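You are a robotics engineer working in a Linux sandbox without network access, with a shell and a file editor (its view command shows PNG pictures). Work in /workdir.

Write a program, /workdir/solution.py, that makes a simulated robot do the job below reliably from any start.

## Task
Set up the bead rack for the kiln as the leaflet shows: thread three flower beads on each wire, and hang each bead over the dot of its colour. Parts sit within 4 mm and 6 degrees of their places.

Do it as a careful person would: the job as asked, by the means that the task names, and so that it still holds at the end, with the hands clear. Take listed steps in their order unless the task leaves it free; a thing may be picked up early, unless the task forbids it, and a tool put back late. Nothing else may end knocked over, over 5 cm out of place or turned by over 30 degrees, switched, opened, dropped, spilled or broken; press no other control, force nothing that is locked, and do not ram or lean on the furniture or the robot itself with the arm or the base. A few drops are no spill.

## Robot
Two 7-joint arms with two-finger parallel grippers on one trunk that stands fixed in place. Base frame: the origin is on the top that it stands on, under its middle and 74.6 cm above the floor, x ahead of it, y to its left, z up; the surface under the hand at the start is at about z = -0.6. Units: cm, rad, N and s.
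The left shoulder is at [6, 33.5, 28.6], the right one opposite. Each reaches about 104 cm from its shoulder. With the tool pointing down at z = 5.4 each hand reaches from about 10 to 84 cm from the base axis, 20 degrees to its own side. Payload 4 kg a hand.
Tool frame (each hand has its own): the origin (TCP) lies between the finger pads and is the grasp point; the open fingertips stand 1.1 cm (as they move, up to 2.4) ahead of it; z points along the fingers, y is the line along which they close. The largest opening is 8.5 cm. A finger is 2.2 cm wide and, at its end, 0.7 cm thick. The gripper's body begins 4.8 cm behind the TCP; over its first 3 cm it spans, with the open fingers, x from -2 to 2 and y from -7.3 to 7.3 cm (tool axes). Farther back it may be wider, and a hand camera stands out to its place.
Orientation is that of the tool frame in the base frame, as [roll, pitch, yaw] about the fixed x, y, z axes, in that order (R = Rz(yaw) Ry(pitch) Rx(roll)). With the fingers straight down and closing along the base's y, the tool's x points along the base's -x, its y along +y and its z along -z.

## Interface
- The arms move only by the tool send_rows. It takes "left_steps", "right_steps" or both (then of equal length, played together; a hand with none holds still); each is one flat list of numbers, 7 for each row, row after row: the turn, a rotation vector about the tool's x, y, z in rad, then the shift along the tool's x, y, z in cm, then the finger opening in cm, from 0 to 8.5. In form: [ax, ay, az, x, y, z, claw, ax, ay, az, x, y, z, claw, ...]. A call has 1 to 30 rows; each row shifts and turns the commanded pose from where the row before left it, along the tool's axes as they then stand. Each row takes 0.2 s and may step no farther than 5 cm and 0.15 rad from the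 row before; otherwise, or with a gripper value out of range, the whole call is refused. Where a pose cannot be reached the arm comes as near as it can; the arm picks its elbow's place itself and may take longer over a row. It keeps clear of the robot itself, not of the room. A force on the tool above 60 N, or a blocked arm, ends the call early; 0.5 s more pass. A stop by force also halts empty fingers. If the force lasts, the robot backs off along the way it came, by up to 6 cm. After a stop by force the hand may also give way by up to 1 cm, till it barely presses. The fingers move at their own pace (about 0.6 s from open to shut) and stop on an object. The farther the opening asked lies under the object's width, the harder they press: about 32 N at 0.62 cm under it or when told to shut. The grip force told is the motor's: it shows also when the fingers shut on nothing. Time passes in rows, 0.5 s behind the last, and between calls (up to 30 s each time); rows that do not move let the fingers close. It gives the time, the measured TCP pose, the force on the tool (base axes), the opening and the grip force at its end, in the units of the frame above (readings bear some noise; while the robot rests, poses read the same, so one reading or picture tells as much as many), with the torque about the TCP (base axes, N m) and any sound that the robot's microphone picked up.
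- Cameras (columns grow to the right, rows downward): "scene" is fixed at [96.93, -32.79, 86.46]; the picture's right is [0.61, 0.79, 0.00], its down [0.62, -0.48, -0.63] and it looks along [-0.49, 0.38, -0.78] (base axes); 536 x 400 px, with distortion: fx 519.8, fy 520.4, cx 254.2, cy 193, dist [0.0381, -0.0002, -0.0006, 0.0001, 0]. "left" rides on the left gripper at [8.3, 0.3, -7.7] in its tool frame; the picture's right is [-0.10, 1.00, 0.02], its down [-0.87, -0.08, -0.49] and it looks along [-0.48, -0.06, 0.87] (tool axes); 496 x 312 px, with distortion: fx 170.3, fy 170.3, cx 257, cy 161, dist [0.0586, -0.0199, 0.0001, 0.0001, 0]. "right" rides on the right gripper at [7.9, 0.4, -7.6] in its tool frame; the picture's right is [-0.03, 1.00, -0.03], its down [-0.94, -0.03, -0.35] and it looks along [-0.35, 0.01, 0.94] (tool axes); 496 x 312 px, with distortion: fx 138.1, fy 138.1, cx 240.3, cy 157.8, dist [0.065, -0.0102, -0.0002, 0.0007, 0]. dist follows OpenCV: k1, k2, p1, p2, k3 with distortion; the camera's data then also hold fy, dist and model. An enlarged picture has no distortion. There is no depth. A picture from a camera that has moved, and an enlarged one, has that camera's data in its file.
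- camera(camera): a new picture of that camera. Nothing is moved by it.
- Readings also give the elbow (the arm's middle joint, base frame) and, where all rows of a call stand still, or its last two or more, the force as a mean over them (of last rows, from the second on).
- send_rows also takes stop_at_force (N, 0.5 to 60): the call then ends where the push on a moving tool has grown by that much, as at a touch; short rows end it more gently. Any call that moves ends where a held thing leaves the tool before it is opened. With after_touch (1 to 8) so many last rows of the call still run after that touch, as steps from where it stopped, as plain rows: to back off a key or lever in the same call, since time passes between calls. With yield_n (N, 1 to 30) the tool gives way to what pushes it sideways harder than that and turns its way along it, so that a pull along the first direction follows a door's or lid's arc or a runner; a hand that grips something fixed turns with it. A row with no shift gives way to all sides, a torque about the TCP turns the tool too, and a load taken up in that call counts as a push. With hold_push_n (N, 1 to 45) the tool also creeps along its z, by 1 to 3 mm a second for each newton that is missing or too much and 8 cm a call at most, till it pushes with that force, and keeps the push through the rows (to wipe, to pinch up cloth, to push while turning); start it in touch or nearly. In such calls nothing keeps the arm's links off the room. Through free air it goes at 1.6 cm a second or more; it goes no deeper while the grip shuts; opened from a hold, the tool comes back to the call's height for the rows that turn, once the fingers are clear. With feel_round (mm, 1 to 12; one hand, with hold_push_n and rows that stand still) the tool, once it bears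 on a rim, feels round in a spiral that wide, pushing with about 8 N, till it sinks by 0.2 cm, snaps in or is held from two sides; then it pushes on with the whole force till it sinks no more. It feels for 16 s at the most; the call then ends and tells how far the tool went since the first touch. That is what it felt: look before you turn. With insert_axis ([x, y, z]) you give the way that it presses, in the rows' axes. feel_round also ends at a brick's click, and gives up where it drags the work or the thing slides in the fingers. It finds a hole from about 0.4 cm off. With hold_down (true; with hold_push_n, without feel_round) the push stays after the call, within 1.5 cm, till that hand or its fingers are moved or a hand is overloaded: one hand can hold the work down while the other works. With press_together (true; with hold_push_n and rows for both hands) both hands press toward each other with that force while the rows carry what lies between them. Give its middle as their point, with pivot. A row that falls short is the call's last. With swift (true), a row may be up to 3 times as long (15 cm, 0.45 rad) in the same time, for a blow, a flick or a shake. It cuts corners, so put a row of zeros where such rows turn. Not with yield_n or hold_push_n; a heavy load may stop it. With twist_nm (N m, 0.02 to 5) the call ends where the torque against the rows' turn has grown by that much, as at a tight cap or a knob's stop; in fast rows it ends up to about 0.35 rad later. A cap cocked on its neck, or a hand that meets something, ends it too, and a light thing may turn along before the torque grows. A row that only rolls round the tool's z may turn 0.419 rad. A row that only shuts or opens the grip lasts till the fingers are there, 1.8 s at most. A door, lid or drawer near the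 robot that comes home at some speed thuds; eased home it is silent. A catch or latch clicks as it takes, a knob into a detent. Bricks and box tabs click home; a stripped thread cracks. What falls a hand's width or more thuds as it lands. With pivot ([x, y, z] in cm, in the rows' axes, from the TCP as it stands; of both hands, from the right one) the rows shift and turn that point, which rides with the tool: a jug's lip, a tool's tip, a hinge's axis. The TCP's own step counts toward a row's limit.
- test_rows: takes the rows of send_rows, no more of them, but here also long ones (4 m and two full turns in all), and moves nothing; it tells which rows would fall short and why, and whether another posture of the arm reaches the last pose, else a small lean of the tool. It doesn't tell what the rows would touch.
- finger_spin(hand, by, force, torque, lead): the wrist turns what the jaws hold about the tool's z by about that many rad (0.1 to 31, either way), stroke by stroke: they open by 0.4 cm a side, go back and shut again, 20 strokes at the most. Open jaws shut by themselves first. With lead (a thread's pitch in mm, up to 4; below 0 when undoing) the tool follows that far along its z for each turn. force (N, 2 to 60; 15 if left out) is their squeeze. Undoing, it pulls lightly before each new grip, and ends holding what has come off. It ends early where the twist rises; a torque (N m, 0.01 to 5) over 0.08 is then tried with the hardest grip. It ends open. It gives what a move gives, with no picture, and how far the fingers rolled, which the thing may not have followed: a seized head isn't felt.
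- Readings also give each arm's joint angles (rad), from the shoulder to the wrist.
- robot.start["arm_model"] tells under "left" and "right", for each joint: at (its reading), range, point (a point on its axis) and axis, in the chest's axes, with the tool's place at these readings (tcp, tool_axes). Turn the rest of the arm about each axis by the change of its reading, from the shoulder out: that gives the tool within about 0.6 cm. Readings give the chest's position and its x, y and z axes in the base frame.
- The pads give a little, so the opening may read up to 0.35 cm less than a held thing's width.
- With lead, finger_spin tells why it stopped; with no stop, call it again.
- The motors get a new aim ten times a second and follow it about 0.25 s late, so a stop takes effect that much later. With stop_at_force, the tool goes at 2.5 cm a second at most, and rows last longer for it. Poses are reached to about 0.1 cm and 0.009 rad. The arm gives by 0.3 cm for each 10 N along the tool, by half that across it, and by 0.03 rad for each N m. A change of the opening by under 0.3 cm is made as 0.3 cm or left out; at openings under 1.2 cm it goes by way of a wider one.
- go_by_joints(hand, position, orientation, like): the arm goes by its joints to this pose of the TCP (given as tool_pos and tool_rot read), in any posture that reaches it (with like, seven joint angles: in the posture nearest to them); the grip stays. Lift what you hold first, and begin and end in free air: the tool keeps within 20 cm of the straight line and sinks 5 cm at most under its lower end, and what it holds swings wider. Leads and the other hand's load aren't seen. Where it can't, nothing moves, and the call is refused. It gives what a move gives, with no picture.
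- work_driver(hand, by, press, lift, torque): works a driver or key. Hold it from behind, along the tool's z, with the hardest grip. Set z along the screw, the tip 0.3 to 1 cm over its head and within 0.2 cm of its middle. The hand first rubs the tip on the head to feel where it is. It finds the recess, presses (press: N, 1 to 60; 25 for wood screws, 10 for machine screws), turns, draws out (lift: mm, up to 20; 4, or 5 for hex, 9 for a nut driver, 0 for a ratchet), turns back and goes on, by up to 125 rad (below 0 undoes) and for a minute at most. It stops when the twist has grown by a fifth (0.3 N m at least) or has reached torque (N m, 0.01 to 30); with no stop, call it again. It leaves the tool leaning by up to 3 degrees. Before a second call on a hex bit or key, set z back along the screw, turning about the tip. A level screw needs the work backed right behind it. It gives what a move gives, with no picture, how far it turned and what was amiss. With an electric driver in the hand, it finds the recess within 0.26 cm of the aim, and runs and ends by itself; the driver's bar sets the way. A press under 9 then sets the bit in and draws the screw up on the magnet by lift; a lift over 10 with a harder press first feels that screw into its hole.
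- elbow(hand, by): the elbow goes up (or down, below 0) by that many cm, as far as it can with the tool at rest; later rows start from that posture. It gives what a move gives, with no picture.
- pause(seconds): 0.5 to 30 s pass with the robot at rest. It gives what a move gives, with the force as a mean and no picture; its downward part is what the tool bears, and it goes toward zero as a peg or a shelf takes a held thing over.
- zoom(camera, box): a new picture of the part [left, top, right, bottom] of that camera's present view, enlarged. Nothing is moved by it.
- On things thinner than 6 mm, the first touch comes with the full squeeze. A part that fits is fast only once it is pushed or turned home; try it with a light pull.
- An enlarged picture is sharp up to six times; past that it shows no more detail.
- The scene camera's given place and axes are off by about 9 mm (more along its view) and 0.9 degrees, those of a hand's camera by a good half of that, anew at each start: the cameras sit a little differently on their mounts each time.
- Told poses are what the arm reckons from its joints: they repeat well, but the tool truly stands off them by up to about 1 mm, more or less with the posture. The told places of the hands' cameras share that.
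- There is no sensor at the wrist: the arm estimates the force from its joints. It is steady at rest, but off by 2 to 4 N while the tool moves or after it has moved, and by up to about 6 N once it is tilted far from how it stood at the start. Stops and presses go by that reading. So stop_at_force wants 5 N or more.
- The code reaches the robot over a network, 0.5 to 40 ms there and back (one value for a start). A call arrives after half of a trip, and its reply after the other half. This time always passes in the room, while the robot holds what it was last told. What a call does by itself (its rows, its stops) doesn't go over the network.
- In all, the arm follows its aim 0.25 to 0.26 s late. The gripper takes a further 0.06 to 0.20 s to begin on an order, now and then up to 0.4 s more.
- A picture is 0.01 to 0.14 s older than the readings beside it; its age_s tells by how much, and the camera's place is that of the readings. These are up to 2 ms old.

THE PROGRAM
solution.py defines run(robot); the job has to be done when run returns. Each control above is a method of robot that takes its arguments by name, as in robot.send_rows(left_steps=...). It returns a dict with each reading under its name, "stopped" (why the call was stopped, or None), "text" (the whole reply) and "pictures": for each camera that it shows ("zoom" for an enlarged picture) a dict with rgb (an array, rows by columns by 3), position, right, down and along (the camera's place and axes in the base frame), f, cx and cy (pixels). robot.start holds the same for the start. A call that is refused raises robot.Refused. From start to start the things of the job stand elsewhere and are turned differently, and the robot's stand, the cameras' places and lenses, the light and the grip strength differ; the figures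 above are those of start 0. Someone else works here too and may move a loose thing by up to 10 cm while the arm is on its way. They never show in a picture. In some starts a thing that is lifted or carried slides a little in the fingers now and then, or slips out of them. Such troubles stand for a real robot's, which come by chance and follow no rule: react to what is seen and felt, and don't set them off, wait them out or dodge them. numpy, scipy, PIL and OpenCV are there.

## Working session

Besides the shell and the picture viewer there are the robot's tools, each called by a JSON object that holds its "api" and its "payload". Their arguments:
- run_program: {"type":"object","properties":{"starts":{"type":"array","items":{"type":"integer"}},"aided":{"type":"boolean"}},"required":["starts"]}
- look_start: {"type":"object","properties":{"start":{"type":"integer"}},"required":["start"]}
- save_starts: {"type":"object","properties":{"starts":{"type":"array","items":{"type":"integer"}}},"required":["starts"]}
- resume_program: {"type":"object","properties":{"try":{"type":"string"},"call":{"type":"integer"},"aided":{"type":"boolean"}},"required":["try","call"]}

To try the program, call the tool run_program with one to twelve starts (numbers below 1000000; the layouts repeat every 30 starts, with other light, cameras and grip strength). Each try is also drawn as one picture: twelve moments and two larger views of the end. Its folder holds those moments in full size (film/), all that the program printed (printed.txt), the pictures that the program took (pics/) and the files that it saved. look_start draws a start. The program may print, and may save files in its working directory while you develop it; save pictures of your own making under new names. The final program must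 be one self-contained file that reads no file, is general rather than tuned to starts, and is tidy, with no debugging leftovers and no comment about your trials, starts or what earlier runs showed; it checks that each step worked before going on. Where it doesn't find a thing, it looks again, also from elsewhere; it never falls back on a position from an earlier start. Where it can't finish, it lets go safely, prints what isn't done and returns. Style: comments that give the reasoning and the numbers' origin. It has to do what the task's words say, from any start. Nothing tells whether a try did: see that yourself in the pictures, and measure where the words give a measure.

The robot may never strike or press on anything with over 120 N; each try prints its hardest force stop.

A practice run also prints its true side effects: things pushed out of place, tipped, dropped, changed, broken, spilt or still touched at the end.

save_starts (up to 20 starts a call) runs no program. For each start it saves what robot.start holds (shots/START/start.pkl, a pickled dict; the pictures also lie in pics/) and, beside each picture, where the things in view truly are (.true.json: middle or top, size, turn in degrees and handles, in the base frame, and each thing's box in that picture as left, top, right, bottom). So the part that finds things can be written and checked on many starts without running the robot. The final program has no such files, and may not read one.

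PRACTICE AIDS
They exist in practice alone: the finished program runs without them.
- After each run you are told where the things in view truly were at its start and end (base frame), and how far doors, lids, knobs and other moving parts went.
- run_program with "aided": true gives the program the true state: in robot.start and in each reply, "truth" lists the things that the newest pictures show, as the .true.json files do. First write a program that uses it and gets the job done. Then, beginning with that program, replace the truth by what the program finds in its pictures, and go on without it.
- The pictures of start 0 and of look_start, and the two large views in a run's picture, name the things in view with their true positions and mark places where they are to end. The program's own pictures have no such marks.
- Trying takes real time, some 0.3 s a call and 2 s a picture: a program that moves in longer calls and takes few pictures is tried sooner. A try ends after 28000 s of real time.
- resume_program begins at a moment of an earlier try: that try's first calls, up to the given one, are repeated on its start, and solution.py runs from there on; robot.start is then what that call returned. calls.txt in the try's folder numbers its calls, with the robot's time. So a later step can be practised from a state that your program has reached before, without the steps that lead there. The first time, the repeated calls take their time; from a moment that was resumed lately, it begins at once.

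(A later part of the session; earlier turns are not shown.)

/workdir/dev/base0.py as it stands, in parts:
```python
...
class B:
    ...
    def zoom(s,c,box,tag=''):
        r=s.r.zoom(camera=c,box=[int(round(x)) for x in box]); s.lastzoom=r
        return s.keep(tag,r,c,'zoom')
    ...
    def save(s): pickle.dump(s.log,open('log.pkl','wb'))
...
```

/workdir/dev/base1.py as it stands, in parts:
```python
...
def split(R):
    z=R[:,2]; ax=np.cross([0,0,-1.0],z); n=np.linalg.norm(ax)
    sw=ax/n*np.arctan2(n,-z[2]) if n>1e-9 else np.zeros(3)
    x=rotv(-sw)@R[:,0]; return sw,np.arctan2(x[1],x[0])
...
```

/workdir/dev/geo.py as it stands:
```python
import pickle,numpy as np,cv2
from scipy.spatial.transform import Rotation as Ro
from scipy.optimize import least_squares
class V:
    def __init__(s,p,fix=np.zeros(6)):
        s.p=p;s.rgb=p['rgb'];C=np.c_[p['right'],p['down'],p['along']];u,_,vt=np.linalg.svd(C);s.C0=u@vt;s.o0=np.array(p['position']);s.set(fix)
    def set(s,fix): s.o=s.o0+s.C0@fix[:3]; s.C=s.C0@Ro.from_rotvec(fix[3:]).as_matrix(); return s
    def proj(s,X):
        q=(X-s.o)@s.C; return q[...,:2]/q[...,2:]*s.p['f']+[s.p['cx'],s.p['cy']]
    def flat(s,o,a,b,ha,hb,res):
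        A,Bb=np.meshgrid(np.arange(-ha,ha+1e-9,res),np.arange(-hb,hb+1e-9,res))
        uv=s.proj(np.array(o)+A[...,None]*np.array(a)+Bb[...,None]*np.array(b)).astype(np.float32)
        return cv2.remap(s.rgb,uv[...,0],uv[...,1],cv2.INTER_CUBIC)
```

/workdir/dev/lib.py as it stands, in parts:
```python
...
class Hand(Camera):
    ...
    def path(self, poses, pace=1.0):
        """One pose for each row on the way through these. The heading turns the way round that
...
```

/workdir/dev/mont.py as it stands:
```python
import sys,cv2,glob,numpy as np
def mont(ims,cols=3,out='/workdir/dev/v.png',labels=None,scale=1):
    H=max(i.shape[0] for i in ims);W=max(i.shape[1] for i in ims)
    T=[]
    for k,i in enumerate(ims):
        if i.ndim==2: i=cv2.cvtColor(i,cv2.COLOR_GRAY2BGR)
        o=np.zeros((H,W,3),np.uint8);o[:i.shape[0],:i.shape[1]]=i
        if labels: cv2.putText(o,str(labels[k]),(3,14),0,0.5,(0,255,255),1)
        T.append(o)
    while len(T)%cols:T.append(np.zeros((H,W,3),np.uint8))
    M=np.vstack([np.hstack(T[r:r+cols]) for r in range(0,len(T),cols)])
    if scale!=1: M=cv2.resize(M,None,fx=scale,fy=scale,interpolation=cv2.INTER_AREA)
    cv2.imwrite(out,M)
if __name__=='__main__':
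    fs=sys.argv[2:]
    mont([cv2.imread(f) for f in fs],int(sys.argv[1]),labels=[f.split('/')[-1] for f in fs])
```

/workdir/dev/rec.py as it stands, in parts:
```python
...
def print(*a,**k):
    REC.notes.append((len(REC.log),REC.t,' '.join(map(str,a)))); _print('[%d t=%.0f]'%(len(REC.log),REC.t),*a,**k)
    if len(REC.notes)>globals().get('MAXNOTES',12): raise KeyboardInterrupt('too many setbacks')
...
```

{"api": "run_program", "payload": {"starts": [236,237,238,239,240,241,242,243,244,245,246,247]}}

```text
start 236: the program ran to its end; ended at 668 s after 639 calls; force stops 0; side effects: none; picture: runs/046_start236/film.png
truly, at the start (base frame, cm): notched end plate middle [46.5, -13.1, 3.5], turned -117.0 degrees; notched end plate middle [42.1, -21.5, 3.5], turned 35.0 degrees; bead wire middle [43.2, 29.5, 2.0], turned -93.0 degrees; flower bead middle [60.3, -38.7, 0.9], turned -120.0 degrees; flower bead middle [45.3, -34.4, 0.9], turned 115.0 degrees; flower bead middle [66.0, 14.0, 0.9], turned 156.0 degrees; bead wire middle [47.2, 29.5, 2.0], turned -93.0 degrees; flower bead middle [59.0, 33.5, 0.9], turned 117.0 degrees; flower bead middle [50.7, 42.6, 0.9], turned 82.0 degrees; flower bead middle [38.9, -30.1, 0.9], turned 110.0 degrees; bead wire middle [51.1, 29.3, 2.0], turned -93.0 degrees; flower bead middle [63.6, 7.0, 0.9], turned 23.0 degrees; flower bead middle [33.2, -23.1, -0.3], turned -138.0 degrees; flower bead middle [56.6, -19.7, 0.9], turned -26.0 degrees; bead rack foot middle [49.5, 2.8, 1.5], turned 87.0 degrees; bead rack board middle [51.9, 2.6, 0.9], turned 87.0 degrees
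truly, at the end (base frame, cm): notched end plate middle [49.9, 10.6, 5.1], turned -94.0 degrees; notched end plate middle [49.0, -5.2, 5.1], turned 86.0 degrees; bead wire middle [54.3, 2.5, 7.3], turned -93.0 degrees; flower bead middle [54.3, 2.6, 7.1], turned 177.0 degrees; flower bead middle [49.1, -1.8, 7.1], turned 177.0 degrees; flower bead middle [49.4, 2.8, 7.1], turned 177.0 degrees; bead wire middle [49.4, 2.8, 7.3], turned -93.0 degrees; flower bead middle [54.6, 7.0, 7.1], turned -3.0 degrees; flower bead middle [54.0, -2.1, 7.1], turned 177.0 degrees; flower bead middle [49.6, 7.4, 7.1], turned 177.0 degrees; bead wire middle [44.5, 3.2, 7.3], turned -94.0 degrees; flower bead middle [44.7, 7.7, 7.1], turned -4.0 degrees; flower bead middle [44.1, -1.4, 7.1], turned 176.0 degrees; flower bead middle [44.5, 3.2, 7.1], turned -4.0 degrees; brush pot middle [42.0, 58.5, 4.1], turned -136.0 degrees; glaze jar middle [59.7, -53.3, 4.0], turned 4.0 degrees
The rack is set up.

start 237: the program ran to its end; ended at 673 s after 663 calls; force stops 0; side effects: none; picture: runs/046_start237/film.png
truly, at the start (base frame, cm): notched end plate middle [41.6, -12.3, 3.8], turned -53.0 degrees; notched end plate middle [40.6, -18.6, 3.8], turned 139.0 degrees; bead wire middle [34.3, 28.2, 2.4], turned -85.0 degrees; flower bead middle [64.4, -18.4, 0.2], turned 38.0 degrees; flower bead middle [59.9, -26.8, 1.3], turned -147.0 degrees; flower bead middle [55.6, 2.3, 1.3], turned -42.0 degrees; bead wire middle [38.1, 28.6, 2.4], turned -85.0 degrees; flower bead middle [55.1, 48.0, 0.2], turned 163.0 degrees; flower bead middle [61.9, -33.3, 1.3], turned -48.0 degrees; flower bead middle [56.0, -5.8, 1.3], turned 114.0 degrees; bead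 wire middle [41.8, 28.9, 2.4], turned -85.0 degrees; flower bead middle [51.1, -38.9, 0.2], turned -88.0 degrees; flower bead middle [38.4, 40.4, 1.3], turned -166.0 degrees; flower bead middle [30.6, 11.2, 0.8], turned 62.0 degrees; bead rack foot middle [44.1, 3.8, 1.9], turned 95.0 degrees; bead rack leaflet middle [17.8, -5.2, 12.8], turned 98.0 degrees
truly, at the end (base frame, cm): notched end plate middle [43.4, 11.3, 5.3], turned -85.0 degrees; notched end plate middle [44.8, -3.6, 5.3], turned 95.0 degrees; bead wire middle [48.7, 4.2, 7.4], turned -85.0 degrees; flower bead middle [43.7, 8.0, 7.2], turned 6.0 degrees; flower bead middle [39.4, 3.5, 7.2], turned -175.0 degrees; flower bead middle [39.0, 7.7, 7.2], turned 6.0 degrees; bead wire middle [44.1, 3.8, 7.4], turned -84.0 degrees; flower bead middle [48.3, 8.5, 7.2], turned -175.0 degrees; flower bead middle [44.2, 3.8, 7.2], turned 6.0 degrees; flower bead middle [39.7, -1.0, 7.2], turned -175.0 degrees; bead wire middle [39.4, 3.4, 7.4], turned -85.0 degrees; flower bead middle [49.1, -0.1, 7.2], turned -175.0 degrees; flower bead middle [48.7, 4.1, 7.2], turned -175.0 degrees; flower bead middle [44.6, -0.5, 7.2], turned 6.0 degrees; grog cup middle [27.1, 54.6, 4.1], turned 70.0 degrees
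Setback: a bead is not where it was.
The rack is set up.

start 238: the program ran to its end; ended at 768 s after 762 calls; force stops 0; side effects: none; picture: runs/046_start238/film.png
truly, at the start (base frame, cm): notched end plate middle [43.4, -15.6, 4.1], turned 72.0 degrees; notched end plate middle [45.0, -25.0, 4.1], turned -108.0 degrees; bead wire middle [43.2, 26.7, 2.6], turned -93.0 degrees; flower bead middle [32.9, -36.7, 0.4], turned 79.0 degrees; flower bead middle [55.9, 31.2, 1.6], turned -116.0 degrees; flower bead middle [65.6, 0.1, 1.6], turned -172.0 degrees; bead wire middle [47.0, 26.5, 2.6], turned -93.0 degrees; flower bead middle [65.6, 23.4, 1.6], turned -32.0 degrees; flower bead middle [48.0, -30.4, 1.6], turned 2.0 degrees; flower bead middle [63.7, -29.5, 1.6], turned 114.0 degrees; bead wire middle [50.8, 26.3, 2.6], turned -93.0 degrees; flower bead middle [48.9, 29.9, 1.6], turned 64.0 degrees; flower bead middle [34.5, -31.7, 0.4], turned 88.0 degrees; flower bead middle [46.6, 15.7, 1.6], turned -42.0 degrees; bead rack foot middle [49.6, 0.6, 2.2], turned 87.0 degrees; bead rack board middle [52.0, 0.5, 1.6], turned 87.0 degrees
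truly, at the end (base frame, cm): notched end plate middle [50.1, 8.2, 5.6], turned 88.0 degrees; notched end plate middle [49.5, -7.0, 5.6], turned -92.0 degrees; bead wire middle [54.7, 0.3, 7.8], turned -92.0 degrees; flower bead middle [54.7, 0.4, 7.6], turned -2.0 degrees; flower bead middle [54.9, 4.8, 7.6], turned 178.0 degrees; flower bead middle [45.2, 5.3, 7.6], turned 178.0 degrees; bead wire middle [45.0, 0.9, 7.8], turned 88.0 degrees; flower bead middle [45.0, 0.7, 7.6], turned -2.0 degrees; flower bead middle [49.8, 0.7, 7.6], turned -2.0 degrees; flower bead middle [44.8, -3.5, 7.6], turned -2.0 degrees; bead wire middle [49.8, 0.6, 7.8], turned 88.0 degrees; flower bead middle [54.5, -4.0, 7.6], turned -2.0 degrees; flower bead middle [49.9, 5.0, 7.6], turned -2.0 degrees; flower bead middle [49.5, -3.9, 7.6], turned 178.0 degrees; glaze jar middle [40.7, 58.7, 4.7], turned 103.0 degrees; grog cup middle [57.3, 59.6, 4.3], turned 135.0 degrees
The rack is set up.

start 239: the program ran to its end; ended at 740 s after 711 calls; force stops 0; side effects: none; picture: runs/046_start239/film.png
truly, at the start (base frame, cm): notched end plate middle [45.3, -11.2, 3.3], turned -70.0 degrees; notched end plate middle [45.6, -20.2, 3.3], turned -54.0 degrees; bead wire middle [40.3, 29.4, 1.9], turned -90.0 degrees; flower bead middle [45.7, 28.6, 0.8], turned 157.0 degrees; flower bead middle [55.4, 44.5, 0.4], turned 153.0 degrees; flower bead middle [62.6, -18.2, 0.8], turned -167.0 degrees; bead wire middle [44.1, 29.5, 1.9], turned -90.0 degrees; flower bead middle [47.8, -29.6, 0.8], turned 63.0 degrees; flower bead middle [37.8, -33.7, 0.8], turned -26.0 degrees; flower bead middle [64.3, -3.4, 0.8], turned 49.0 degrees; bead wire middle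 [47.8, 29.5, 1.9], turned -90.0 degrees; flower bead middle [59.3, -36.2, 0.4], turned 120.0 degrees; flower bead middle [59.8, -14.1, 0.8], turned -175.0 degrees; flower bead middle [52.7, -32.3, 0.8], turned 82.0 degrees; bead rack leaflet middle [19.1, -1.7, 12.3], turned 83.0 degrees; bead rack foot middle [47.9, 4.1, 1.4], turned 90.0 degrees
truly, at the end (base frame, cm): notched end plate middle [47.9, 11.7, 4.8], turned -90.0 degrees; notched end plate middle [48.1, -3.4, 4.8], turned -89.0 degrees; bead wire middle [52.8, 4.2, 7.0], turned -89.0 degrees; flower bead middle [52.8, 4.2, 6.8], turned 1.0 degrees; flower bead middle [52.7, 8.5, 6.8], turned 1.0 degrees; flower bead middle [43.2, 8.4, 6.8], turned -180.0 degrees; bead wire middle [43.2, 4.2, 7.0], turned -89.0 degrees; flower bead middle [43.2, 4.1, 6.8], turned 0.0 degrees; flower bead middle [48.0, 4.3, 6.8], turned 1.0 degrees; flower bead middle [43.3, -0.2, 6.8], turned 0.0 degrees; bead wire middle [48.0, 4.1, 7.0], turned -89.0 degrees; flower bead middle [52.8, -0.2, 6.8], turned 1.0 degrees; flower bead middle [48.0, 8.6, 6.8], turned -179.0 degrees; flower bead middle [48.1, -0.2, 6.8], turned 1.0 degrees; glaze jar middle [47.3, -49.9, 4.0], turned -130.0 degrees; glaze jar middle [23.0, 41.0, 4.0], turned 141.0 degrees
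The rack is set up.

start 240: the program ran to its end; ended at 678 s after 657 calls; force stops 0; side effects: none; picture: runs/046_start240/film.png
truly, at the start (base frame, cm): notched end plate middle [45.5, -9.1, 3.5], turned -100.0 degrees; notched end plate middle [46.0, -13.0, 3.5], turned 82.0 degrees; bead wire middle [39.3, 32.9, 2.1], turned -88.0 degrees; flower bead middle [48.8, -19.4, 1.1], turned 166.0 degrees; flower bead middle [35.4, 32.9, 1.1], turned 95.0 degrees; flower bead middle [36.5, 28.8, 1.1], turned -71.0 degrees; bead wire middle [43.0, 33.0, 2.1], turned -88.0 degrees; flower bead middle [57.7, 50.5, 0.0], turned -157.0 degrees; flower bead middle [50.6, -33.5, 0.0], turned 95.0 degrees; flower bead middle [35.7, 17.3, 1.1], turned -165.0 degrees; bead wire middle [46.7, 33.2, 2.1], turned -88.0 degrees; flower bead middle [58.0, -16.7, 1.1], turned -149.0 degrees; flower bead middle [35.3, -34.2, 0.0], turned 39.0 degrees; flower bead middle [62.8, 5.4, 1.1], turned 177.0 degrees; bead rack foot middle [47.5, 8.2, 1.7], turned 92.0 degrees; bead rack board middle [49.8, 8.3, 1.1], turned 92.0 degrees
truly, at the end (base frame, cm): notched end plate middle [47.3, 15.7, 5.0], turned -88.0 degrees; notched end plate middle [47.7, 0.9, 5.0], turned 92.0 degrees; bead wire middle [52.0, 8.4, 7.1], turned -88.0 degrees; flower bead middle [42.9, 3.8, 6.9], turned -178.0 degrees; flower bead middle [47.5, 3.9, 6.9], turned 2.0 degrees; flower bead middle [52.1, 4.0, 6.9], turned -178.0 degrees; bead wire middle [47.4, 8.3, 7.1], turned -88.0 degrees; flower bead middle [51.9, 12.7, 6.9], turned -178.0 degrees; flower bead middle [47.4, 8.3, 6.9], turned 2.0 degrees; flower bead middle [52.0, 8.2, 6.9], turned -178.0 degrees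; bead wire middle [42.8, 8.0, 7.1], turned -88.0 degrees; flower bead middle [42.7, 12.3, 6.9], turned -178.0 degrees; flower bead middle [47.3, 12.5, 6.9], turned -178.0 degrees; flower bead middle [42.8, 8.1, 6.9], turned -178.0 degrees; brush pot middle [20.7, -48.1, 4.4], turned 8.0 degrees; glaze jar middle [25.1, 59.4, 4.3], turned 88.0 degrees
The rack is set up.

start 241: the program ran to its end; ended at 707 s after 670 calls; force stops 0; side effects: none; picture: runs/046_start241/film.png
truly, at the start (base frame, cm): notched end plate middle [43.7, -10.5, 3.3], turned -109.0 degrees; notched end plate middle [44.2, -17.4, 3.3], turned -90.0 degrees; bead wire middle [42.6, 32.7, 1.9], turned -92.0 degrees; flower bead middle [60.6, -28.4, 0.9], turned -142.0 degrees; flower bead middle [58.4, 44.0, 0.9], turned -85.0 degrees; flower bead middle [64.6, -5.7, 0.9], turned 153.0 degrees; bead wire middle [46.3, 32.5, 1.9], turned -92.0 degrees; flower bead middle [46.9, 45.7, 0.9], turned 6.0 degrees; flower bead middle [37.1, -21.2, 0.9], turned -19.0 degrees; flower bead middle [67.2, 13.3, -0.2], turned 70.0 degrees; bead wire middle [50.1, 32.4, 1.9], turned -92.0 degrees; flower bead middle [45.3, -35.9, -0.2], turned -76.0 degrees; flower bead middle [51.1, -27.3, 0.9], turned -3.0 degrees; flower bead middle [38.8, 30.3, 0.9], turned -101.0 degrees; bead rack foot middle [49.0, 7.0, 1.4], turned 88.0 degrees; bead rack board middle [51.3, 6.9, 0.9], turned 88.0 degrees
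truly, at the end (base frame, cm): notched end plate middle [49.3, 14.5, 4.8], turned -92.0 degrees; notched end plate middle [48.7, -0.5, 4.8], turned -92.0 degrees; bead wire middle [53.6, 6.8, 7.0], turned 88.0 degrees; flower bead middle [49.2, 11.5, 6.8], turned 177.0 degrees; flower bead middle [48.8, 2.7, 6.8], turned -3.0 degrees; flower bead middle [44.4, 11.7, 6.8], turned 48.0 degrees; bead wire middle [49.0, 7.1, 7.0], turned 87.0 degrees; flower bead middle [53.9, 11.2, 6.8], turned -2.0 degrees; flower bead middle [49.0, 7.1, 6.8], turned -3.0 degrees; flower bead middle [53.6, 6.8, 6.8], turned -2.0 degrees; bead wire middle [44.2, 7.2, 7.0], turned 88.0 degrees; flower bead middle [53.4, 2.5, 6.8], turned 178.0 degrees; flower bead middle [44.0, 2.9, 6.8], turned -2.0 degrees; flower bead middle [44.2, 7.1, 6.8], turned 178.0 degrees; grog cup middle [59.9, 55.9, 3.6], turned -62.0 degrees
Setback: the fingers did not close on a bead.
The rack is set up.

start 242: the program ran to its end; ended at 846 s after 775 calls; force stops 0; side effects: none; picture: runs/046_start242/film.png
truly, at the start (base frame, cm): notched end plate middle [56.8, -19.0, 4.4], turned 117.0 degrees; notched end plate middle [62.3, -27.8, 4.4], turned -31.0 degrees; bead wire middle [19.7, 3.9, 2.9], turned -40.0 degrees; flower bead middle [74.0, -35.8, 1.8], turned -33.0 degrees; flower bead middle [75.4, -23.7, 1.8], turned -129.0 degrees; flower bead middle [56.3, 7.4, 1.3], turned 15.0 degrees; bead wire middle [22.3, 7.0, 2.9], turned -40.0 degrees; flower bead middle [28.7, 26.7, 1.8], turned -123.0 degrees; flower bead middle [80.4, -33.6, 0.6], turned 86.0 degrees; flower bead middle [57.7, 0.1, 1.8], turned 141.0 degrees; bead wire middle [24.9, 10.0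, 2.9], turned -40.0 degrees; flower bead middle [33.7, 18.9, 1.8], turned -9.0 degrees; flower bead middle [35.5, 14.8, 1.8], turned -167.0 degrees; flower bead middle [78.0, -14.6, 1.8], turned 5.0 degrees; bead rack foot middle [45.4, -7.5, 2.4], turned 140.0 degrees; bead rack board middle [47.0, -5.6, 1.8], turned 140.0 degrees
truly, at the end (base frame, cm): notched end plate middle [39.4, -2.4, 6.0], turned 140.0 degrees; notched end plate middle [51.5, -12.8, 6.0], turned -41.0 degrees; bead wire middle [48.5, -3.7, 8.3], turned -40.0 degrees; flower bead middle [45.6, -14.3, 8.1], turned -131.0 degrees; flower bead middle [48.8, -10.5, 8.1], turned -130.0 degrees; flower bead middle [38.5, -8.2, 8.1], turned -131.0 degrees; bead wire middle [45.4, -7.6, 8.3], turned -40.0 degrees; flower bead middle [45.1, -0.8, 8.1], turned 50.0 degrees; flower bead middle [52.0, -6.7, 8.1], turned 50.0 degrees; flower bead middle [41.8, -4.6, 8.1], turned -130.0 degrees; bead wire middle [42.1, -11.3, 8.3], turned -41.0 degrees; flower bead middle [45.2, -7.4, 8.1], turned -130.0 degrees; flower bead middle [48.6, -3.7, 8.1], turned -130.0 degrees; flower bead middle [42.0, -11.2, 8.1], turned -131.0 degrees; grog cup middle [44.7, -42.1, 4.4], turned 134.0 degrees; bead rack leaflet middle [17.9, -22.1, 13.2], turned 141.0 degrees
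Setback: row 1 steps farther than a row can; nothing moved.
The rack is set up.

start 243: the program ran to its end; ended at 771 s after 735 calls; force stops 0; side effects: none; picture: runs/046_start243/film.png
truly, at the start (base frame, cm): notched end plate middle [51.8, -19.6, 3.9], turned 168.0 degrees; notched end plate middle [57.4, -25.3, 3.9], turned 135.0 degrees; bead wire middle [17.2, 6.1, 2.5], turned 137.0 degrees; flower bead middle [70.8, -31.7, 1.4], turned 0.0 degrees; flower bead middle [17.0, 30.2, 0.3], turned 24.0 degrees; flower bead middle [25.6, -2.4, 1.4], turned 90.0 degrees; bead wire middle [19.8, 9.0, 2.5], turned -43.0 degrees; flower bead middle [62.0, -39.0, 1.4], turned -84.0 degrees; flower bead middle [19.4, 13.3, 1.4], turned 144.0 degrees; flower bead middle [53.8, -2.8, 1.4], turned 109.0 degrees; bead wire middle [22.4, 11.8, 2.5], turned -43.0 degrees; flower bead middle [75.6, -27.6, 1.4], turned 113.0 degrees; flower bead middle [70.0, -18.7, 1.4], turned -63.0 degrees; flower bead middle [61.0, -2.2, 1.4], turned 43.0 degrees; bead rack board middle [43.0, -4.2, 1.4], turned 137.0 degrees; bead rack foot middle [41.4, -6.0, 2.0], turned 137.0 degrees
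truly, at the end (base frame, cm): notched end plate middle [35.8, -0.8, 5.5], turned 137.0 degrees; notched end plate middle [47.1, -11.3, 5.5], turned 137.0 degrees; bead wire middle [44.7, -2.5, 7.7], turned 137.0 degrees; flower bead middle [44.7, -2.5, 7.5], turned 47.0 degrees; flower bead middle [41.5, 0.5, 7.5], turned 47.0 degrees; flower bead middle [34.8, -6.4, 7.5], turned 47.0 degrees; bead wire middle [41.3, -6.0, 7.7], turned -43.0 degrees; flower bead middle [44.6, -9.1, 7.5], turned -133.0 degrees; flower bead middle [41.4, -6.1, 7.5], turned 47.0 degrees; flower bead middle [41.3, -12.5, 7.5], turned 47.0 degrees; bead wire middle [38.0, -9.5, 7.7], turned -43.0 degrees; flower bead middle [47.9, -5.4, 7.5], turned 47.0 degrees; flower bead middle [38.0, -3.0, 7.5], turned 47.0 degrees; flower bead middle [38.1, -9.6, 7.5], turned 47.0 degrees; bead rack leaflet middle [21.2, -22.2, 12.8], turned 137.0 degrees; glaze jar middle [18.2, -50.3, 4.6], turned -157.0 degrees
Setback: a bead is not where it was.
The rack is set up.

start 244: the program ran to its end; ended at 691 s after 669 calls; force stops 0; side effects: none; picture: runs/046_start244/film.png
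truly, at the start (base frame, cm): notched end plate middle [43.6, -14.3, 3.5], turned 72.0 degrees; notched end plate middle [45.1, -22.2, 3.5], turned -107.0 degrees; bead wire middle [41.8, 25.8, 2.1], turned -92.0 degrees; flower bead middle [36.7, -28.4, 1.1], turned 149.0 degrees; flower bead middle [35.9, 23.7, -0.1], turned -104.0 degrees; flower bead middle [47.0, -39.4, 1.1], turned -147.0 degrees; bead wire middle [45.6, 25.7, 2.1], turned -92.0 degrees; flower bead middle [63.5, 15.4, 1.1], turned -23.0 degrees; flower bead middle [49.2, -33.6, 1.1], turned -173.0 degrees; flower bead middle [63.7, 24.6, 1.1], turned -73.0 degrees; bead wire middle [49.5, 25.6, 2.1], turned -92.0 degrees; flower bead middle [60.9, -25.5, 1.1], turned -75.0 degrees; flower bead middle [61.2, 6.6, 1.1], turned 93.0 degrees; flower bead middle [61.8, -19.4, 1.1], turned 45.0 degrees; bead rack foot middle [48.6, -0.2, 1.6], turned 88.0 degrees; bead rack board middle [51.0, -0.3, 1.1], turned 88.0 degrees
truly, at the end (base frame, cm): notched end plate middle [48.9, 7.4, 5.1], turned 88.0 degrees; notched end plate middle [48.5, -7.8, 5.1], turned -92.0 degrees; bead wire middle [53.4, -0.2, 7.3], turned -92.0 degrees; flower bead middle [43.7, -4.4, 7.1], turned 178.0 degrees; flower bead middle [53.5, 4.1, 7.1], turned 178.0 degrees; flower bead middle [53.2, -4.7, 7.1], turned 178.0 degrees; bead wire middle [48.8, -0.2, 7.3], turned -92.0 degrees; flower bead middle [48.6, -4.6, 7.1], turned -1.0 degrees; flower bead middle [48.7, -0.2, 7.1], turned 178.0 degrees; flower bead middle [53.4, -0.3, 7.1], turned 178.0 degrees; bead wire middle [43.9, 0.0, 7.3], turned -92.0 degrees; flower bead middle [44.0, 4.4, 7.1], turned 178.0 degrees; flower bead middle [48.9, 4.3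, 7.1], turned 178.0 degrees; flower bead middle [43.9, -0.1, 7.1], turned -2.0 degrees; grog cup middle [22.1, -42.3, 3.8], turned -71.0 degrees
The rack is set up.

start 245: the program ran to its end; ended at 745 s after 687 calls; force stops 0; side effects: none; picture: runs/046_start245/film.png
truly, at the start (base frame, cm): notched end plate middle [51.9, -20.1, 3.4], turned 109.0 degrees; notched end plate middle [55.2, -22.4, 3.4], turned 118.0 degrees; bead wire middle [21.4, 9.0, 2.0], turned -46.0 degrees; flower bead middle [77.4, -21.4, 1.0], turned 176.0 degrees; flower bead middle [28.7, 29.1, 1.0], turned -74.0 degrees; flower bead middle [72.8, -17.1, 1.0], turned -131.0 degrees; bead wire middle [24.1, 11.6, 2.0], turned -46.0 degrees; flower bead middle [67.5, -10.5, 1.0], turned 104.0 degrees; flower bead middle [26.2, 10.1, 1.0], turned -86.0 degrees; flower bead middle [51.1, 14.8, -0.2], turned 169.0 degrees; bead wire middle [26.8, 14.2, 2.0], turned -46.0 degrees; flower bead middle [72.9, -38.9, -0.2], turned -2.0 degrees; flower bead middle [54.4, -37.3, -0.2], turned -33.0 degrees; flower bead middle [29.2, -8.6, -0.2], turned 63.0 degrees; bead rack leaflet middle [19.0, -20.7, 12.4], turned 138.0 degrees; bead rack foot middle [44.3, -4.3, 1.5], turned 134.0 degrees
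truly, at the end (base frame, cm): notched end plate middle [39.1, 1.1, 4.9], turned 134.0 degrees; notched end plate middle [49.5, -9.8, 4.9], turned 134.0 degrees; bead wire middle [47.7, -1.2, 7.1], turned -46.0 degrees; flower bead middle [47.7, -1.1, 6.9], turned -136.0 degrees; flower bead middle [44.6, 1.9, 6.9], turned -137.0 degrees; flower bead middle [37.8, -4.4, 6.9], turned 46.0 degrees; bead wire middle [40.8, -7.6, 7.1], turned -46.0 degrees; flower bead middle [47.2, -7.6, 6.9], turned -136.0 degrees; flower bead middle [50.6, -4.4, 6.9], turned -136.0 degrees; flower bead middle [41.3, -1.2, 6.9], turned -137.0 degrees; bead wire middle [44.3, -4.4, 7.1], turned -46.0 degrees; flower bead middle [44.2, -4.3, 6.9], turned 44.0 degrees; flower bead middle [43.9, -10.8, 6.9], turned 43.0 degrees; flower bead middle [40.9, -7.7, 6.9], turned 44.0 degrees; glaze jar middle [21.8, -57.2, 4.1], turned 139.0 degrees; bead rack leaflet middle [19.0, -20.7, 12.4], turned 138.0 degrees
The rack is set up.

start 246: the program ran to its end; ended at 794 s after 731 calls; force stops 0; side effects: none; picture: runs/046_start246/film.png
truly, at the start (base frame, cm): notched end plate middle [54.2, -15.9, 4.1], turned -46.0 degrees; notched end plate middle [57.6, -18.2, 4.1], turned -52.0 degrees; bead wire middle [19.7, 11.4, 2.7], turned -43.0 degrees; flower bead middle [70.1, -26.8, 1.6], turned -18.0 degrees; flower bead middle [39.1, 29.2, 0.5], turned -150.0 degrees; flower bead middle [57.7, -24.6, 1.6], turned 17.0 degrees; bead wire middle [22.3, 14.3, 2.7], turned 137.0 degrees; flower bead middle [23.7, 14.1, 1.6], turned 154.0 degrees; flower bead middle [64.9, -11.2, 1.6], turned 107.0 degrees; flower bead middle [35.2, -11.4, 0.5],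 turned -173.0 degrees; bead wire middle [25.0, 17.1, 2.7], turned -43.0 degrees; flower bead middle [76.8, -5.1, 0.5], turned -175.0 degrees; flower bead middle [41.1, 15.7, 1.6], turned -69.0 degrees; flower bead middle [61.9, -31.5, 1.6], turned 163.0 degrees; brush pot middle [49.8, -38.4, 4.8], turned -19.0 degrees; bead rack foot middle [43.9, -0.9, 2.2], turned 137.0 degrees
truly, at the end (base frame, cm): notched end plate middle [38.3, 4.5, 5.7], turned -43.0 degrees; notched end plate middle [49.6, -6.2, 5.7], turned -43.0 degrees; bead wire middle [47.3, 2.7, 7.9], turned -43.0 degrees; flower bead middle [40.7, 2.2, 7.7], turned 47.0 degrees; flower bead middle [44.0, 5.8, 7.7], turned 46.0 degrees; flower bead middle [44.1, -1.0, 7.7], turned 47.0 degrees; bead wire middle [40.6, -4.5, 7.9], turned 137.0 degrees; flower bead middle [47.2, -3.9, 7.7], turned -128.0 degrees; flower bead middle [37.3, -1.4, 7.7], turned 47.0 degrees; flower bead middle [43.9, -7.5, 7.7], turned -133.0 degrees; bead wire middle [44.0, -0.9, 7.9], turned -43.0 degrees; flower bead middle [50.5, -0.4, 7.7], turned 47.0 degrees; flower bead middle [47.3, 2.7, 7.7], turned -133.0 degrees; flower bead middle [40.6, -4.5, 7.7], turned -134.0 degrees; brush pot middle [49.8, -38.4, 4.8], turned -19.0 degrees; bead rack leaflet middle [20.8, -21.3, 13.1], turned 145.0 degrees
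Setback: a part slipped out of the left hand.
The rack is set up.

start 247: the program ran to its end; ended at 871 s after 766 calls; force stops 0; side effects: none; picture: runs/046_start247/film.png
truly, at the start (base frame, cm): notched end plate middle [25.0, -9.9, 3.6], turned 86.0 degrees; notched end plate middle [22.3, -15.8, 3.6], turned -93.0 degrees; bead wire middle [54.6, 23.3, 2.1], turned -136.0 degrees; flower bead middle [10.5, -15.5, 1.0], turned -2.0 degrees; flower bead middle [72.8, 5.4, 0.6], turned 17.0 degrees; flower bead middle [50.7, -16.1, 0.5], turned 74.0 degrees; bead wire middle [57.3, 20.5, 2.1], turned -136.0 degrees; flower bead middle [52.3, 30.6, -0.2], turned 58.0 degrees; flower bead middle [9.1, -19.7, 1.0], turned -19.0 degrees; flower bead middle [51.3, -9.5, 1.0], turned -12.0 degrees; bead wire middle [60.1, 17.7, 2.1], turned -136.0 degrees; flower bead middle [36.2, 10.8, 1.0], turned 130.0 degrees; flower bead middle [19.9, -29.2, 1.0], turned -175.0 degrees; flower bead middle [25.9, -31.8, 1.0], turned -118.0 degrees; bead rack foot middle [41.0, -0.6, 1.6], turned 44.0 degrees; bead rack board middle [42.7, -2.3, 1.0], turned 44.0 degrees
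truly, at the end (base frame, cm): notched end plate middle [46.6, 4.8, 5.1], turned 44.0 degrees; notched end plate middle [35.5, -6.0, 5.1], turned -137.0 degrees; bead wire middle [44.4, -4.1, 7.3], turned 44.0 degrees; flower bead middle [44.3, 2.5, 7.1], turned -46.0 degrees; flower bead middle [37.7, 3.0, 7.1], turned 134.0 degrees; flower bead middle [41.1, -0.5, 7.1], turned 134.0 degrees; bead wire middle [41.0, -0.7, 7.3], turned 44.0 degrees; flower bead middle [37.8, -3.7, 7.1], turned -46.0 degrees; flower bead middle [41.1, -7.2, 7.1], turned 134.0 degrees; flower bead middle [34.5, -0.2, 7.1], turned -46.0 degrees; bead wire middle [37.7, 2.9, 7.3], turned 44.0 degrees; flower bead middle [41.0, 6.0, 7.1], turned 134.0 degrees; flower bead middle [44.5, -4.0, 7.1], turned 134.0 degrees; flower bead middle [47.7, -1.0, 7.1], turned -46.0 degrees; grog cup middle [43.1, 55.6, 3.7], turned 136.0 degrees; bead rack leaflet middle [24.1, 25.3, 12.4], turned 37.0 degrees
The rack is set up.
```

```bash
cd /workdir && cmp solution.py dev/bak/solution_v10.py && echo same && wc solution.py && cat dev/ends.py && python3 dev/ends.py 046 && ls runs | grep '^046'
```

```text
same
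  2218  14150 114465 solution.py
# ends.py PREFIX : last picture of each run -> dev/v.png
import sys,glob,os
from PIL import Image,ImageDraw
ds=sorted(glob.glob('/workdir/runs/%s_*'%sys.argv[1]))
M=Image.new('RGB',(496*3,312*((len(ds)+2)//3)))
for i,d in enumerate(ds):
    f=max(glob.glob(d+'/pics/*zoom.png'),key=lambda f:int(os.path.basename(f).split('_')[0]))
    im=Image.open(f).convert('RGB').resize((496,312)); ImageDraw.Draw(im).text((3,3),d.split('/')[-1],fill=(255,255,0)); M.paste(im,(i%3*496,i//3*312))
M.save('/workdir/dev/v.png')
046_start236
046_start237
046_start238
046_start239
046_start240
046_start241
046_start242
046_start243
046_start244
046_start245
046_start246
046_start247
```

View /workdir/dev/v.png

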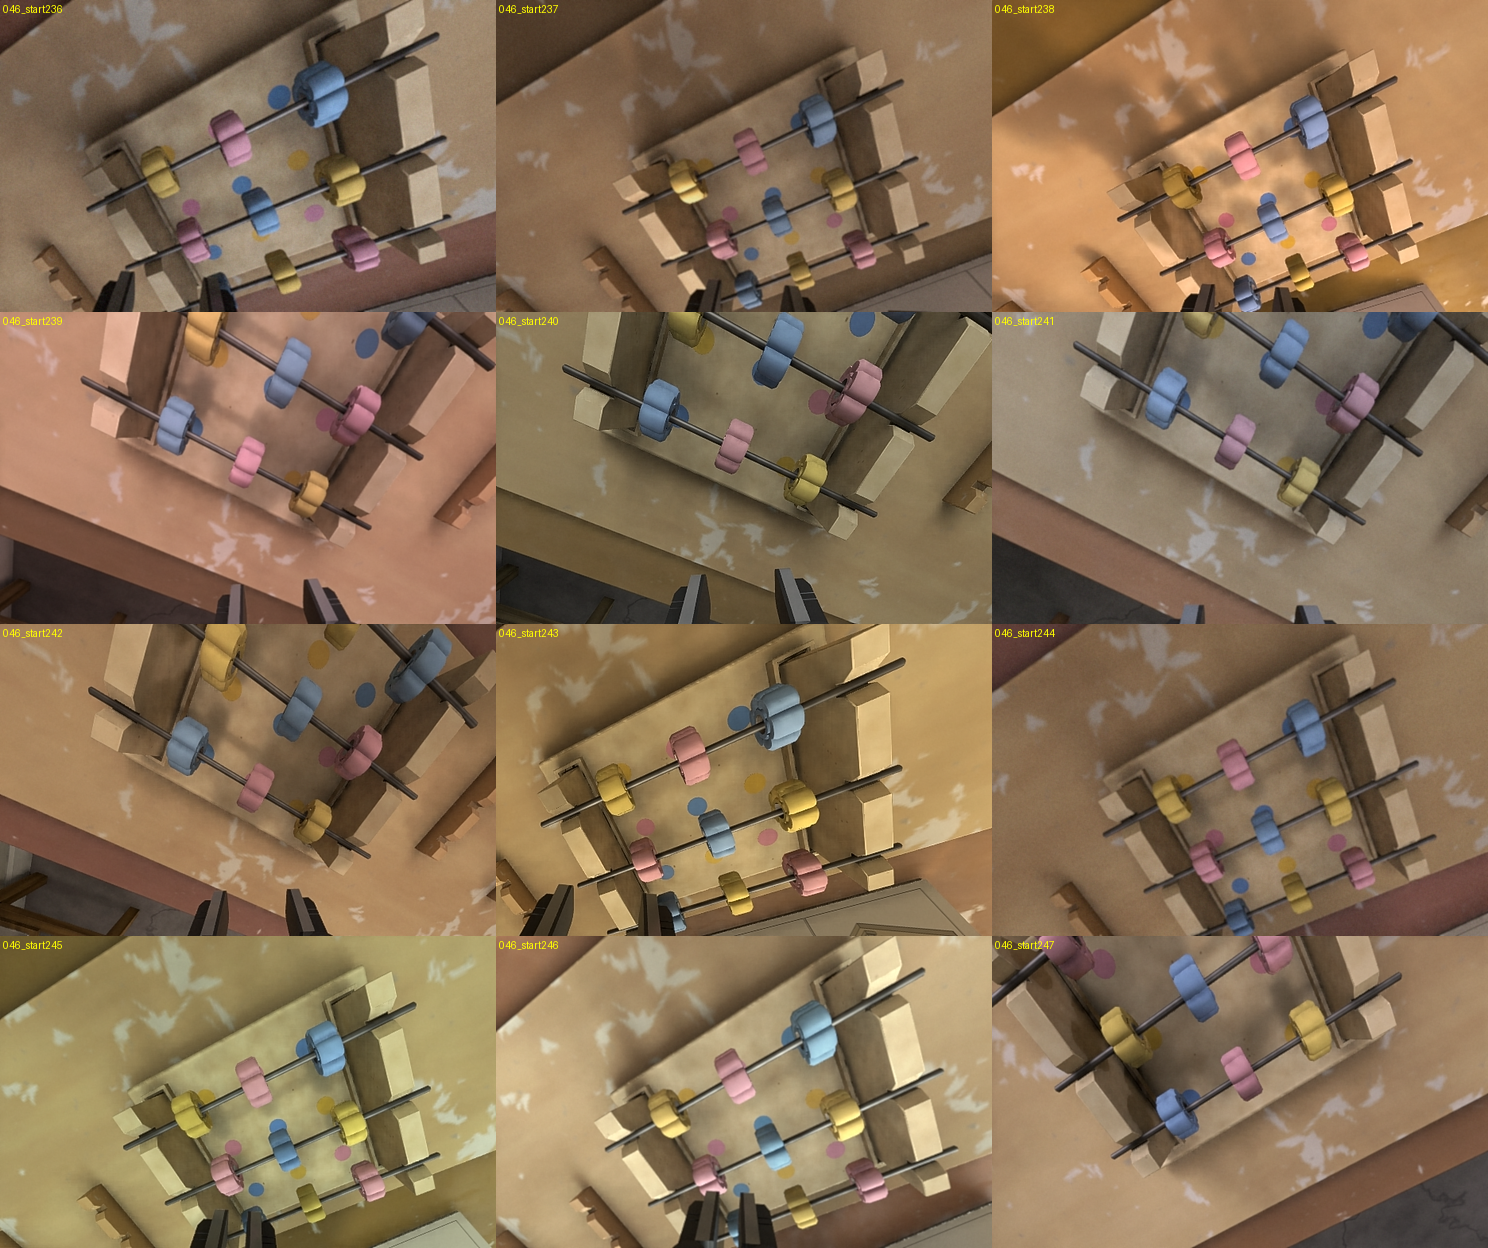

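```bash
cd /workdir && ls runs/046_start241 runs/046_start241/film && for d in runs/046_*; do echo "== $d"; cat $d/printed.txt | head -40; done
```

```text
runs/046_start241:
calls.txt
film
film.png
pics
printed.txt
solution.py

runs/046_start241/film:
00_0s.png
01_40s.png
02_65s.png
03_100s.png
04_129s.png
05_184s.png
06_227s.png
07_314s.png
08_391s.png
09_543s.png
10_637s.png
11_707s.png
== runs/046_start236
The rack is set up.
== runs/046_start237
Setback: a bead is not where it was.
The rack is set up.
== runs/046_start238
The rack is set up.
== runs/046_start239
The rack is set up.
== runs/046_start240
The rack is set up.
== runs/046_start241
Setback: the fingers did not close on a bead.
The rack is set up.
== runs/046_start242
Setback: row 1 steps farther than a row can; nothing moved.
The rack is set up.
== runs/046_start243
Setback: a bead is not where it was.
The rack is set up.
== runs/046_start244
The rack is set up.
== runs/046_start245
The rack is set up.
== runs/046_start246
Setback: a part slipped out of the left hand.
The rack is set up.
== runs/046_start247
The rack is set up.
```

View /workdir/runs/046_start241/film.png

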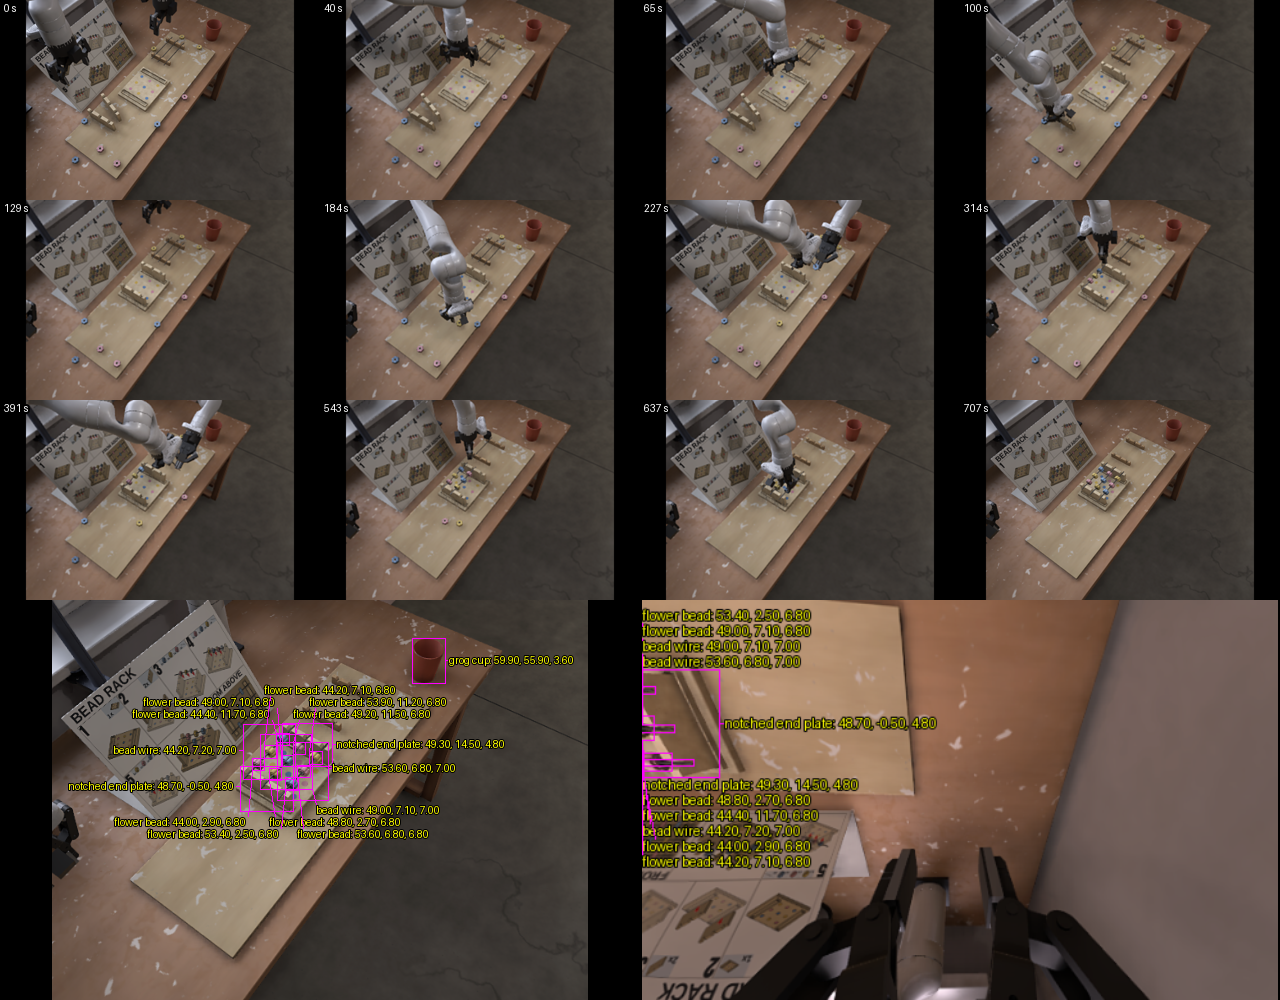

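```bash
cd /workdir && python3 - <<'E'
from PIL import Image
import glob
for d in sorted(glob.glob('runs/046_*')):
    print(d, Image.open(d+'/film.png').size, Image.open(sorted(glob.glob(d+'/film/*'))[-1]).size)
E
grep -nE "open\(|truth|pickle|imwrite|\.save\(|start ?[0-9]+|TODO|debug" solution.py | head; tail -3 runs/046_start241/calls.txt | cut -c1-200; ls dev
```

```text
runs/046_start236 (1280, 1000) (640, 400)
runs/046_start237 (1280, 1000) (640, 400)
runs/046_start238 (1280, 1000) (640, 400)
runs/046_start239 (1280, 1000) (640, 400)
runs/046_start240 (1280, 1000) (640, 400)
runs/046_start241 (1280, 1000) (640, 400)
runs/046_start242 (1280, 1000) (640, 400)
runs/046_start243 (1280, 1000) (640, 400)
runs/046_start244 (1280, 1000) (640, 400)
runs/046_start245 (1280, 1000) (640, 400)
runs/046_start246 (1280, 1000) (640, 400)
runs/046_start247 (1280, 1000) (640, 400)
1729:        """Pushes a plate's top with shut fingers, midway between two wires. They start 0.6 cm off
668 699.9 s test_rows
669 704.6 s send_rows
670 707.4 s go_by_joints
all.txt
bak
band.py
base0.py
base1.py
brief.py
bright.py
build.py
cal.py
colfit.py
colfit2.py
colfit3.py
collect.py
data.py
ed.py
ends.py
exp.py
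exp_elbow.py
exp_full.py
fake.py
falsetb.py
final.py
fix.pkl
foot.py
geo.py
hang.py
hues.py
inj2.py
inj3.py
inj4.py
inject.py
lay.py
lib.py
lib_old.py
lk.py
m.py
margins.py
meas.py
mont.py
mont0.png
mont1.png
moves.py
opt.py
opt_short.py
ortho.py
platefit.py
plaus.py
pv.py
rec.py
refit.py
resume.py
samples.py
scat.py
show.py
spotcheck.py
state.py
t.py
t2.py
t3.py
tb.py
tbfit.py
tip217.py
tipfit.py
tipstat.py
ufoot.py
uv.py
v.png
v2.png
why.py
wireonly.py
```

```bash
cd /workdir && python3 - <<'E'
import glob,os
from PIL import Image,ImageDraw
S=[239,240,241,242,247]
M=Image.new('RGB',(496*3,312*len(S)))
for i,s in enumerate(S):
    d='runs/046_start%d'%s
    fs=sorted(glob.glob(d+'/pics/*zoom.png'),key=lambda f:int(os.path.basename(f).split('_')[0]))
    for j,f in enumerate([fs[-4],fs[-3],fs[-2]]):
        im=Image.open(f).convert('RGB').resize((496,312)); ImageDraw.Draw(im).text((3,3),'%d %s'%(s,os.path.basename(f)),fill=(255,255,0)); M.paste(im,(j*496,i*312))
M.save('dev/v2.png')
E
cat dev/final.py | head -30; cat dev/meas.py | head -40
```

```text
from data import *
import collections
np.set_printoptions(precision=2,suppress=True,linewidth=200)
for d in [d for p in sys.argv[1:] for d in sorted(glob.glob('/workdir/runs/%s*'%p))]:
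    r=Run(os.path.basename(d)); foot=None; last=None
    for e in r.log:
        for t in e.get('truth') or []:
            if 'foot' in t['name']: foot=t
        if sum('flower' in t['name'] for t in e.get('truth') or [])==9: last=e
    B=np.array([t['centre'] for t in last['truth'] if 'flower' in t['name']]); L=r.rack.local(B)[:,:2]*r.rack.scale-r.rack.local(np.array(foot['centre']))[:2]*r.rack.scale
    E=L-np.round(L/DOT_PITCH/r.rack.scale)*DOT_PITCH*r.rack.scale
    print(r.name,last['i'],len(r.log),'u',np.abs(E[:,0]).max().round(2),'v',np.abs(E[:,1]).max().round(2),'mean',E.mean(0),dict(collections.Counter(e['call'] for e in r.log)))
import sys;sys.path.insert(0,'dev')
from geo import *
from mont import mont
L=pickle.load(open('runs/007_start4/log.pkl','rb'))
fx={'right':np.array([-0.87,-0.141,-0.9,0.004,0.014,0.004]),'left':np.array([0.593,0.413,0.843,0.002,0.004,-0.009])}
S=0.954
def get(tag,k): p=[p for p in L if p['tag']==tag][k]; return V(p,fx[p['cam']])
def grid(w,o,a,b,ha,hb,res,step=1,s=S,gain=1.6):
    im=w.flat(o,np.array(a)*s,np.array(b)*s,ha,hb,res)[...,::-1]; im=np.clip(im*gain,0,255).astype(np.uint8).copy(); g=im.copy()
    for x in np.arange(-20,20,step): cv2.line(g,(int(round((x+ha)/res)),0),(int(round((x+ha)/res)),2000),(0,0,255) if abs(x)<1e-6 or abs(x/step)%5<1e-6 else (255,255,0)); cv2.line(g,(0,int(round((x+hb)/res))),(2000,int(round((x+hb)/res))),(0,0,255) if abs(x)<1e-6 or abs(x/step)%5<1e-6 else (255,255,0))
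    return cv2.addWeighted(im,0.7,g,0.3,0)
a=np.radians(88.1);u=np.array([np.cos(a),np.sin(a),0]);v=np.array([u[1],-u[0],0]);Z=np.array([0,0,1.])
F=np.array([48.667,-0.152,0.4+2.6*S])
A=grid(get('cal',8),F,u,v,11,5,0.025)
A2=grid(get('cal',6),F+u*8*S,v,u,11,2.5,0.025)
a=np.radians(72);n=np.array([np.cos(a),np.sin(a),0]);t=np.array([n[1],-n[0],0])
P=np.array([43.6,-14.3,3.45])
B=grid(get('plate',2),P-n*0.7*S,t,-Z,8,4,0.02)
B2=grid(get('plate',0),P+Z*3.3*S,t,n,8,1.5,0.02)
C=grid(get('bead',0),[61.8,-19.4,1.6],[1,0,0],[0,1,0],1.8,1.8,0.01,0.2)
C2=grid(get('bead',1),[61.8,-19.4,1.6],[1,0,0],[0,1,0],1.8,1.8,0.01,0.2)
D=grid(get('wires',2),[45.6,25.7,2.1],u,v,11,6.5,0.025)
G=grid(get('grip',3),[55,-10,14],[1,0,0],-Z,8,11,0.03,s=1,gain=3)[:480]
G2=grid(get('grip',0),[55,-10,14],[-1,0,0],-Z,11,11,0.03,s=1,gain=3)[:480]
def st(*I):
    W=max(i.shape[1] for i in I); return np.vstack([np.pad(i,((0,2),(0,W-i.shape[1]),(0,0))) for i in I])
mont([st(A,A2,D),st(B,B2,np.hstack([C,C2]))],2)
cv2.imwrite('dev/v2.png',np.hstack([G,G2]))
```

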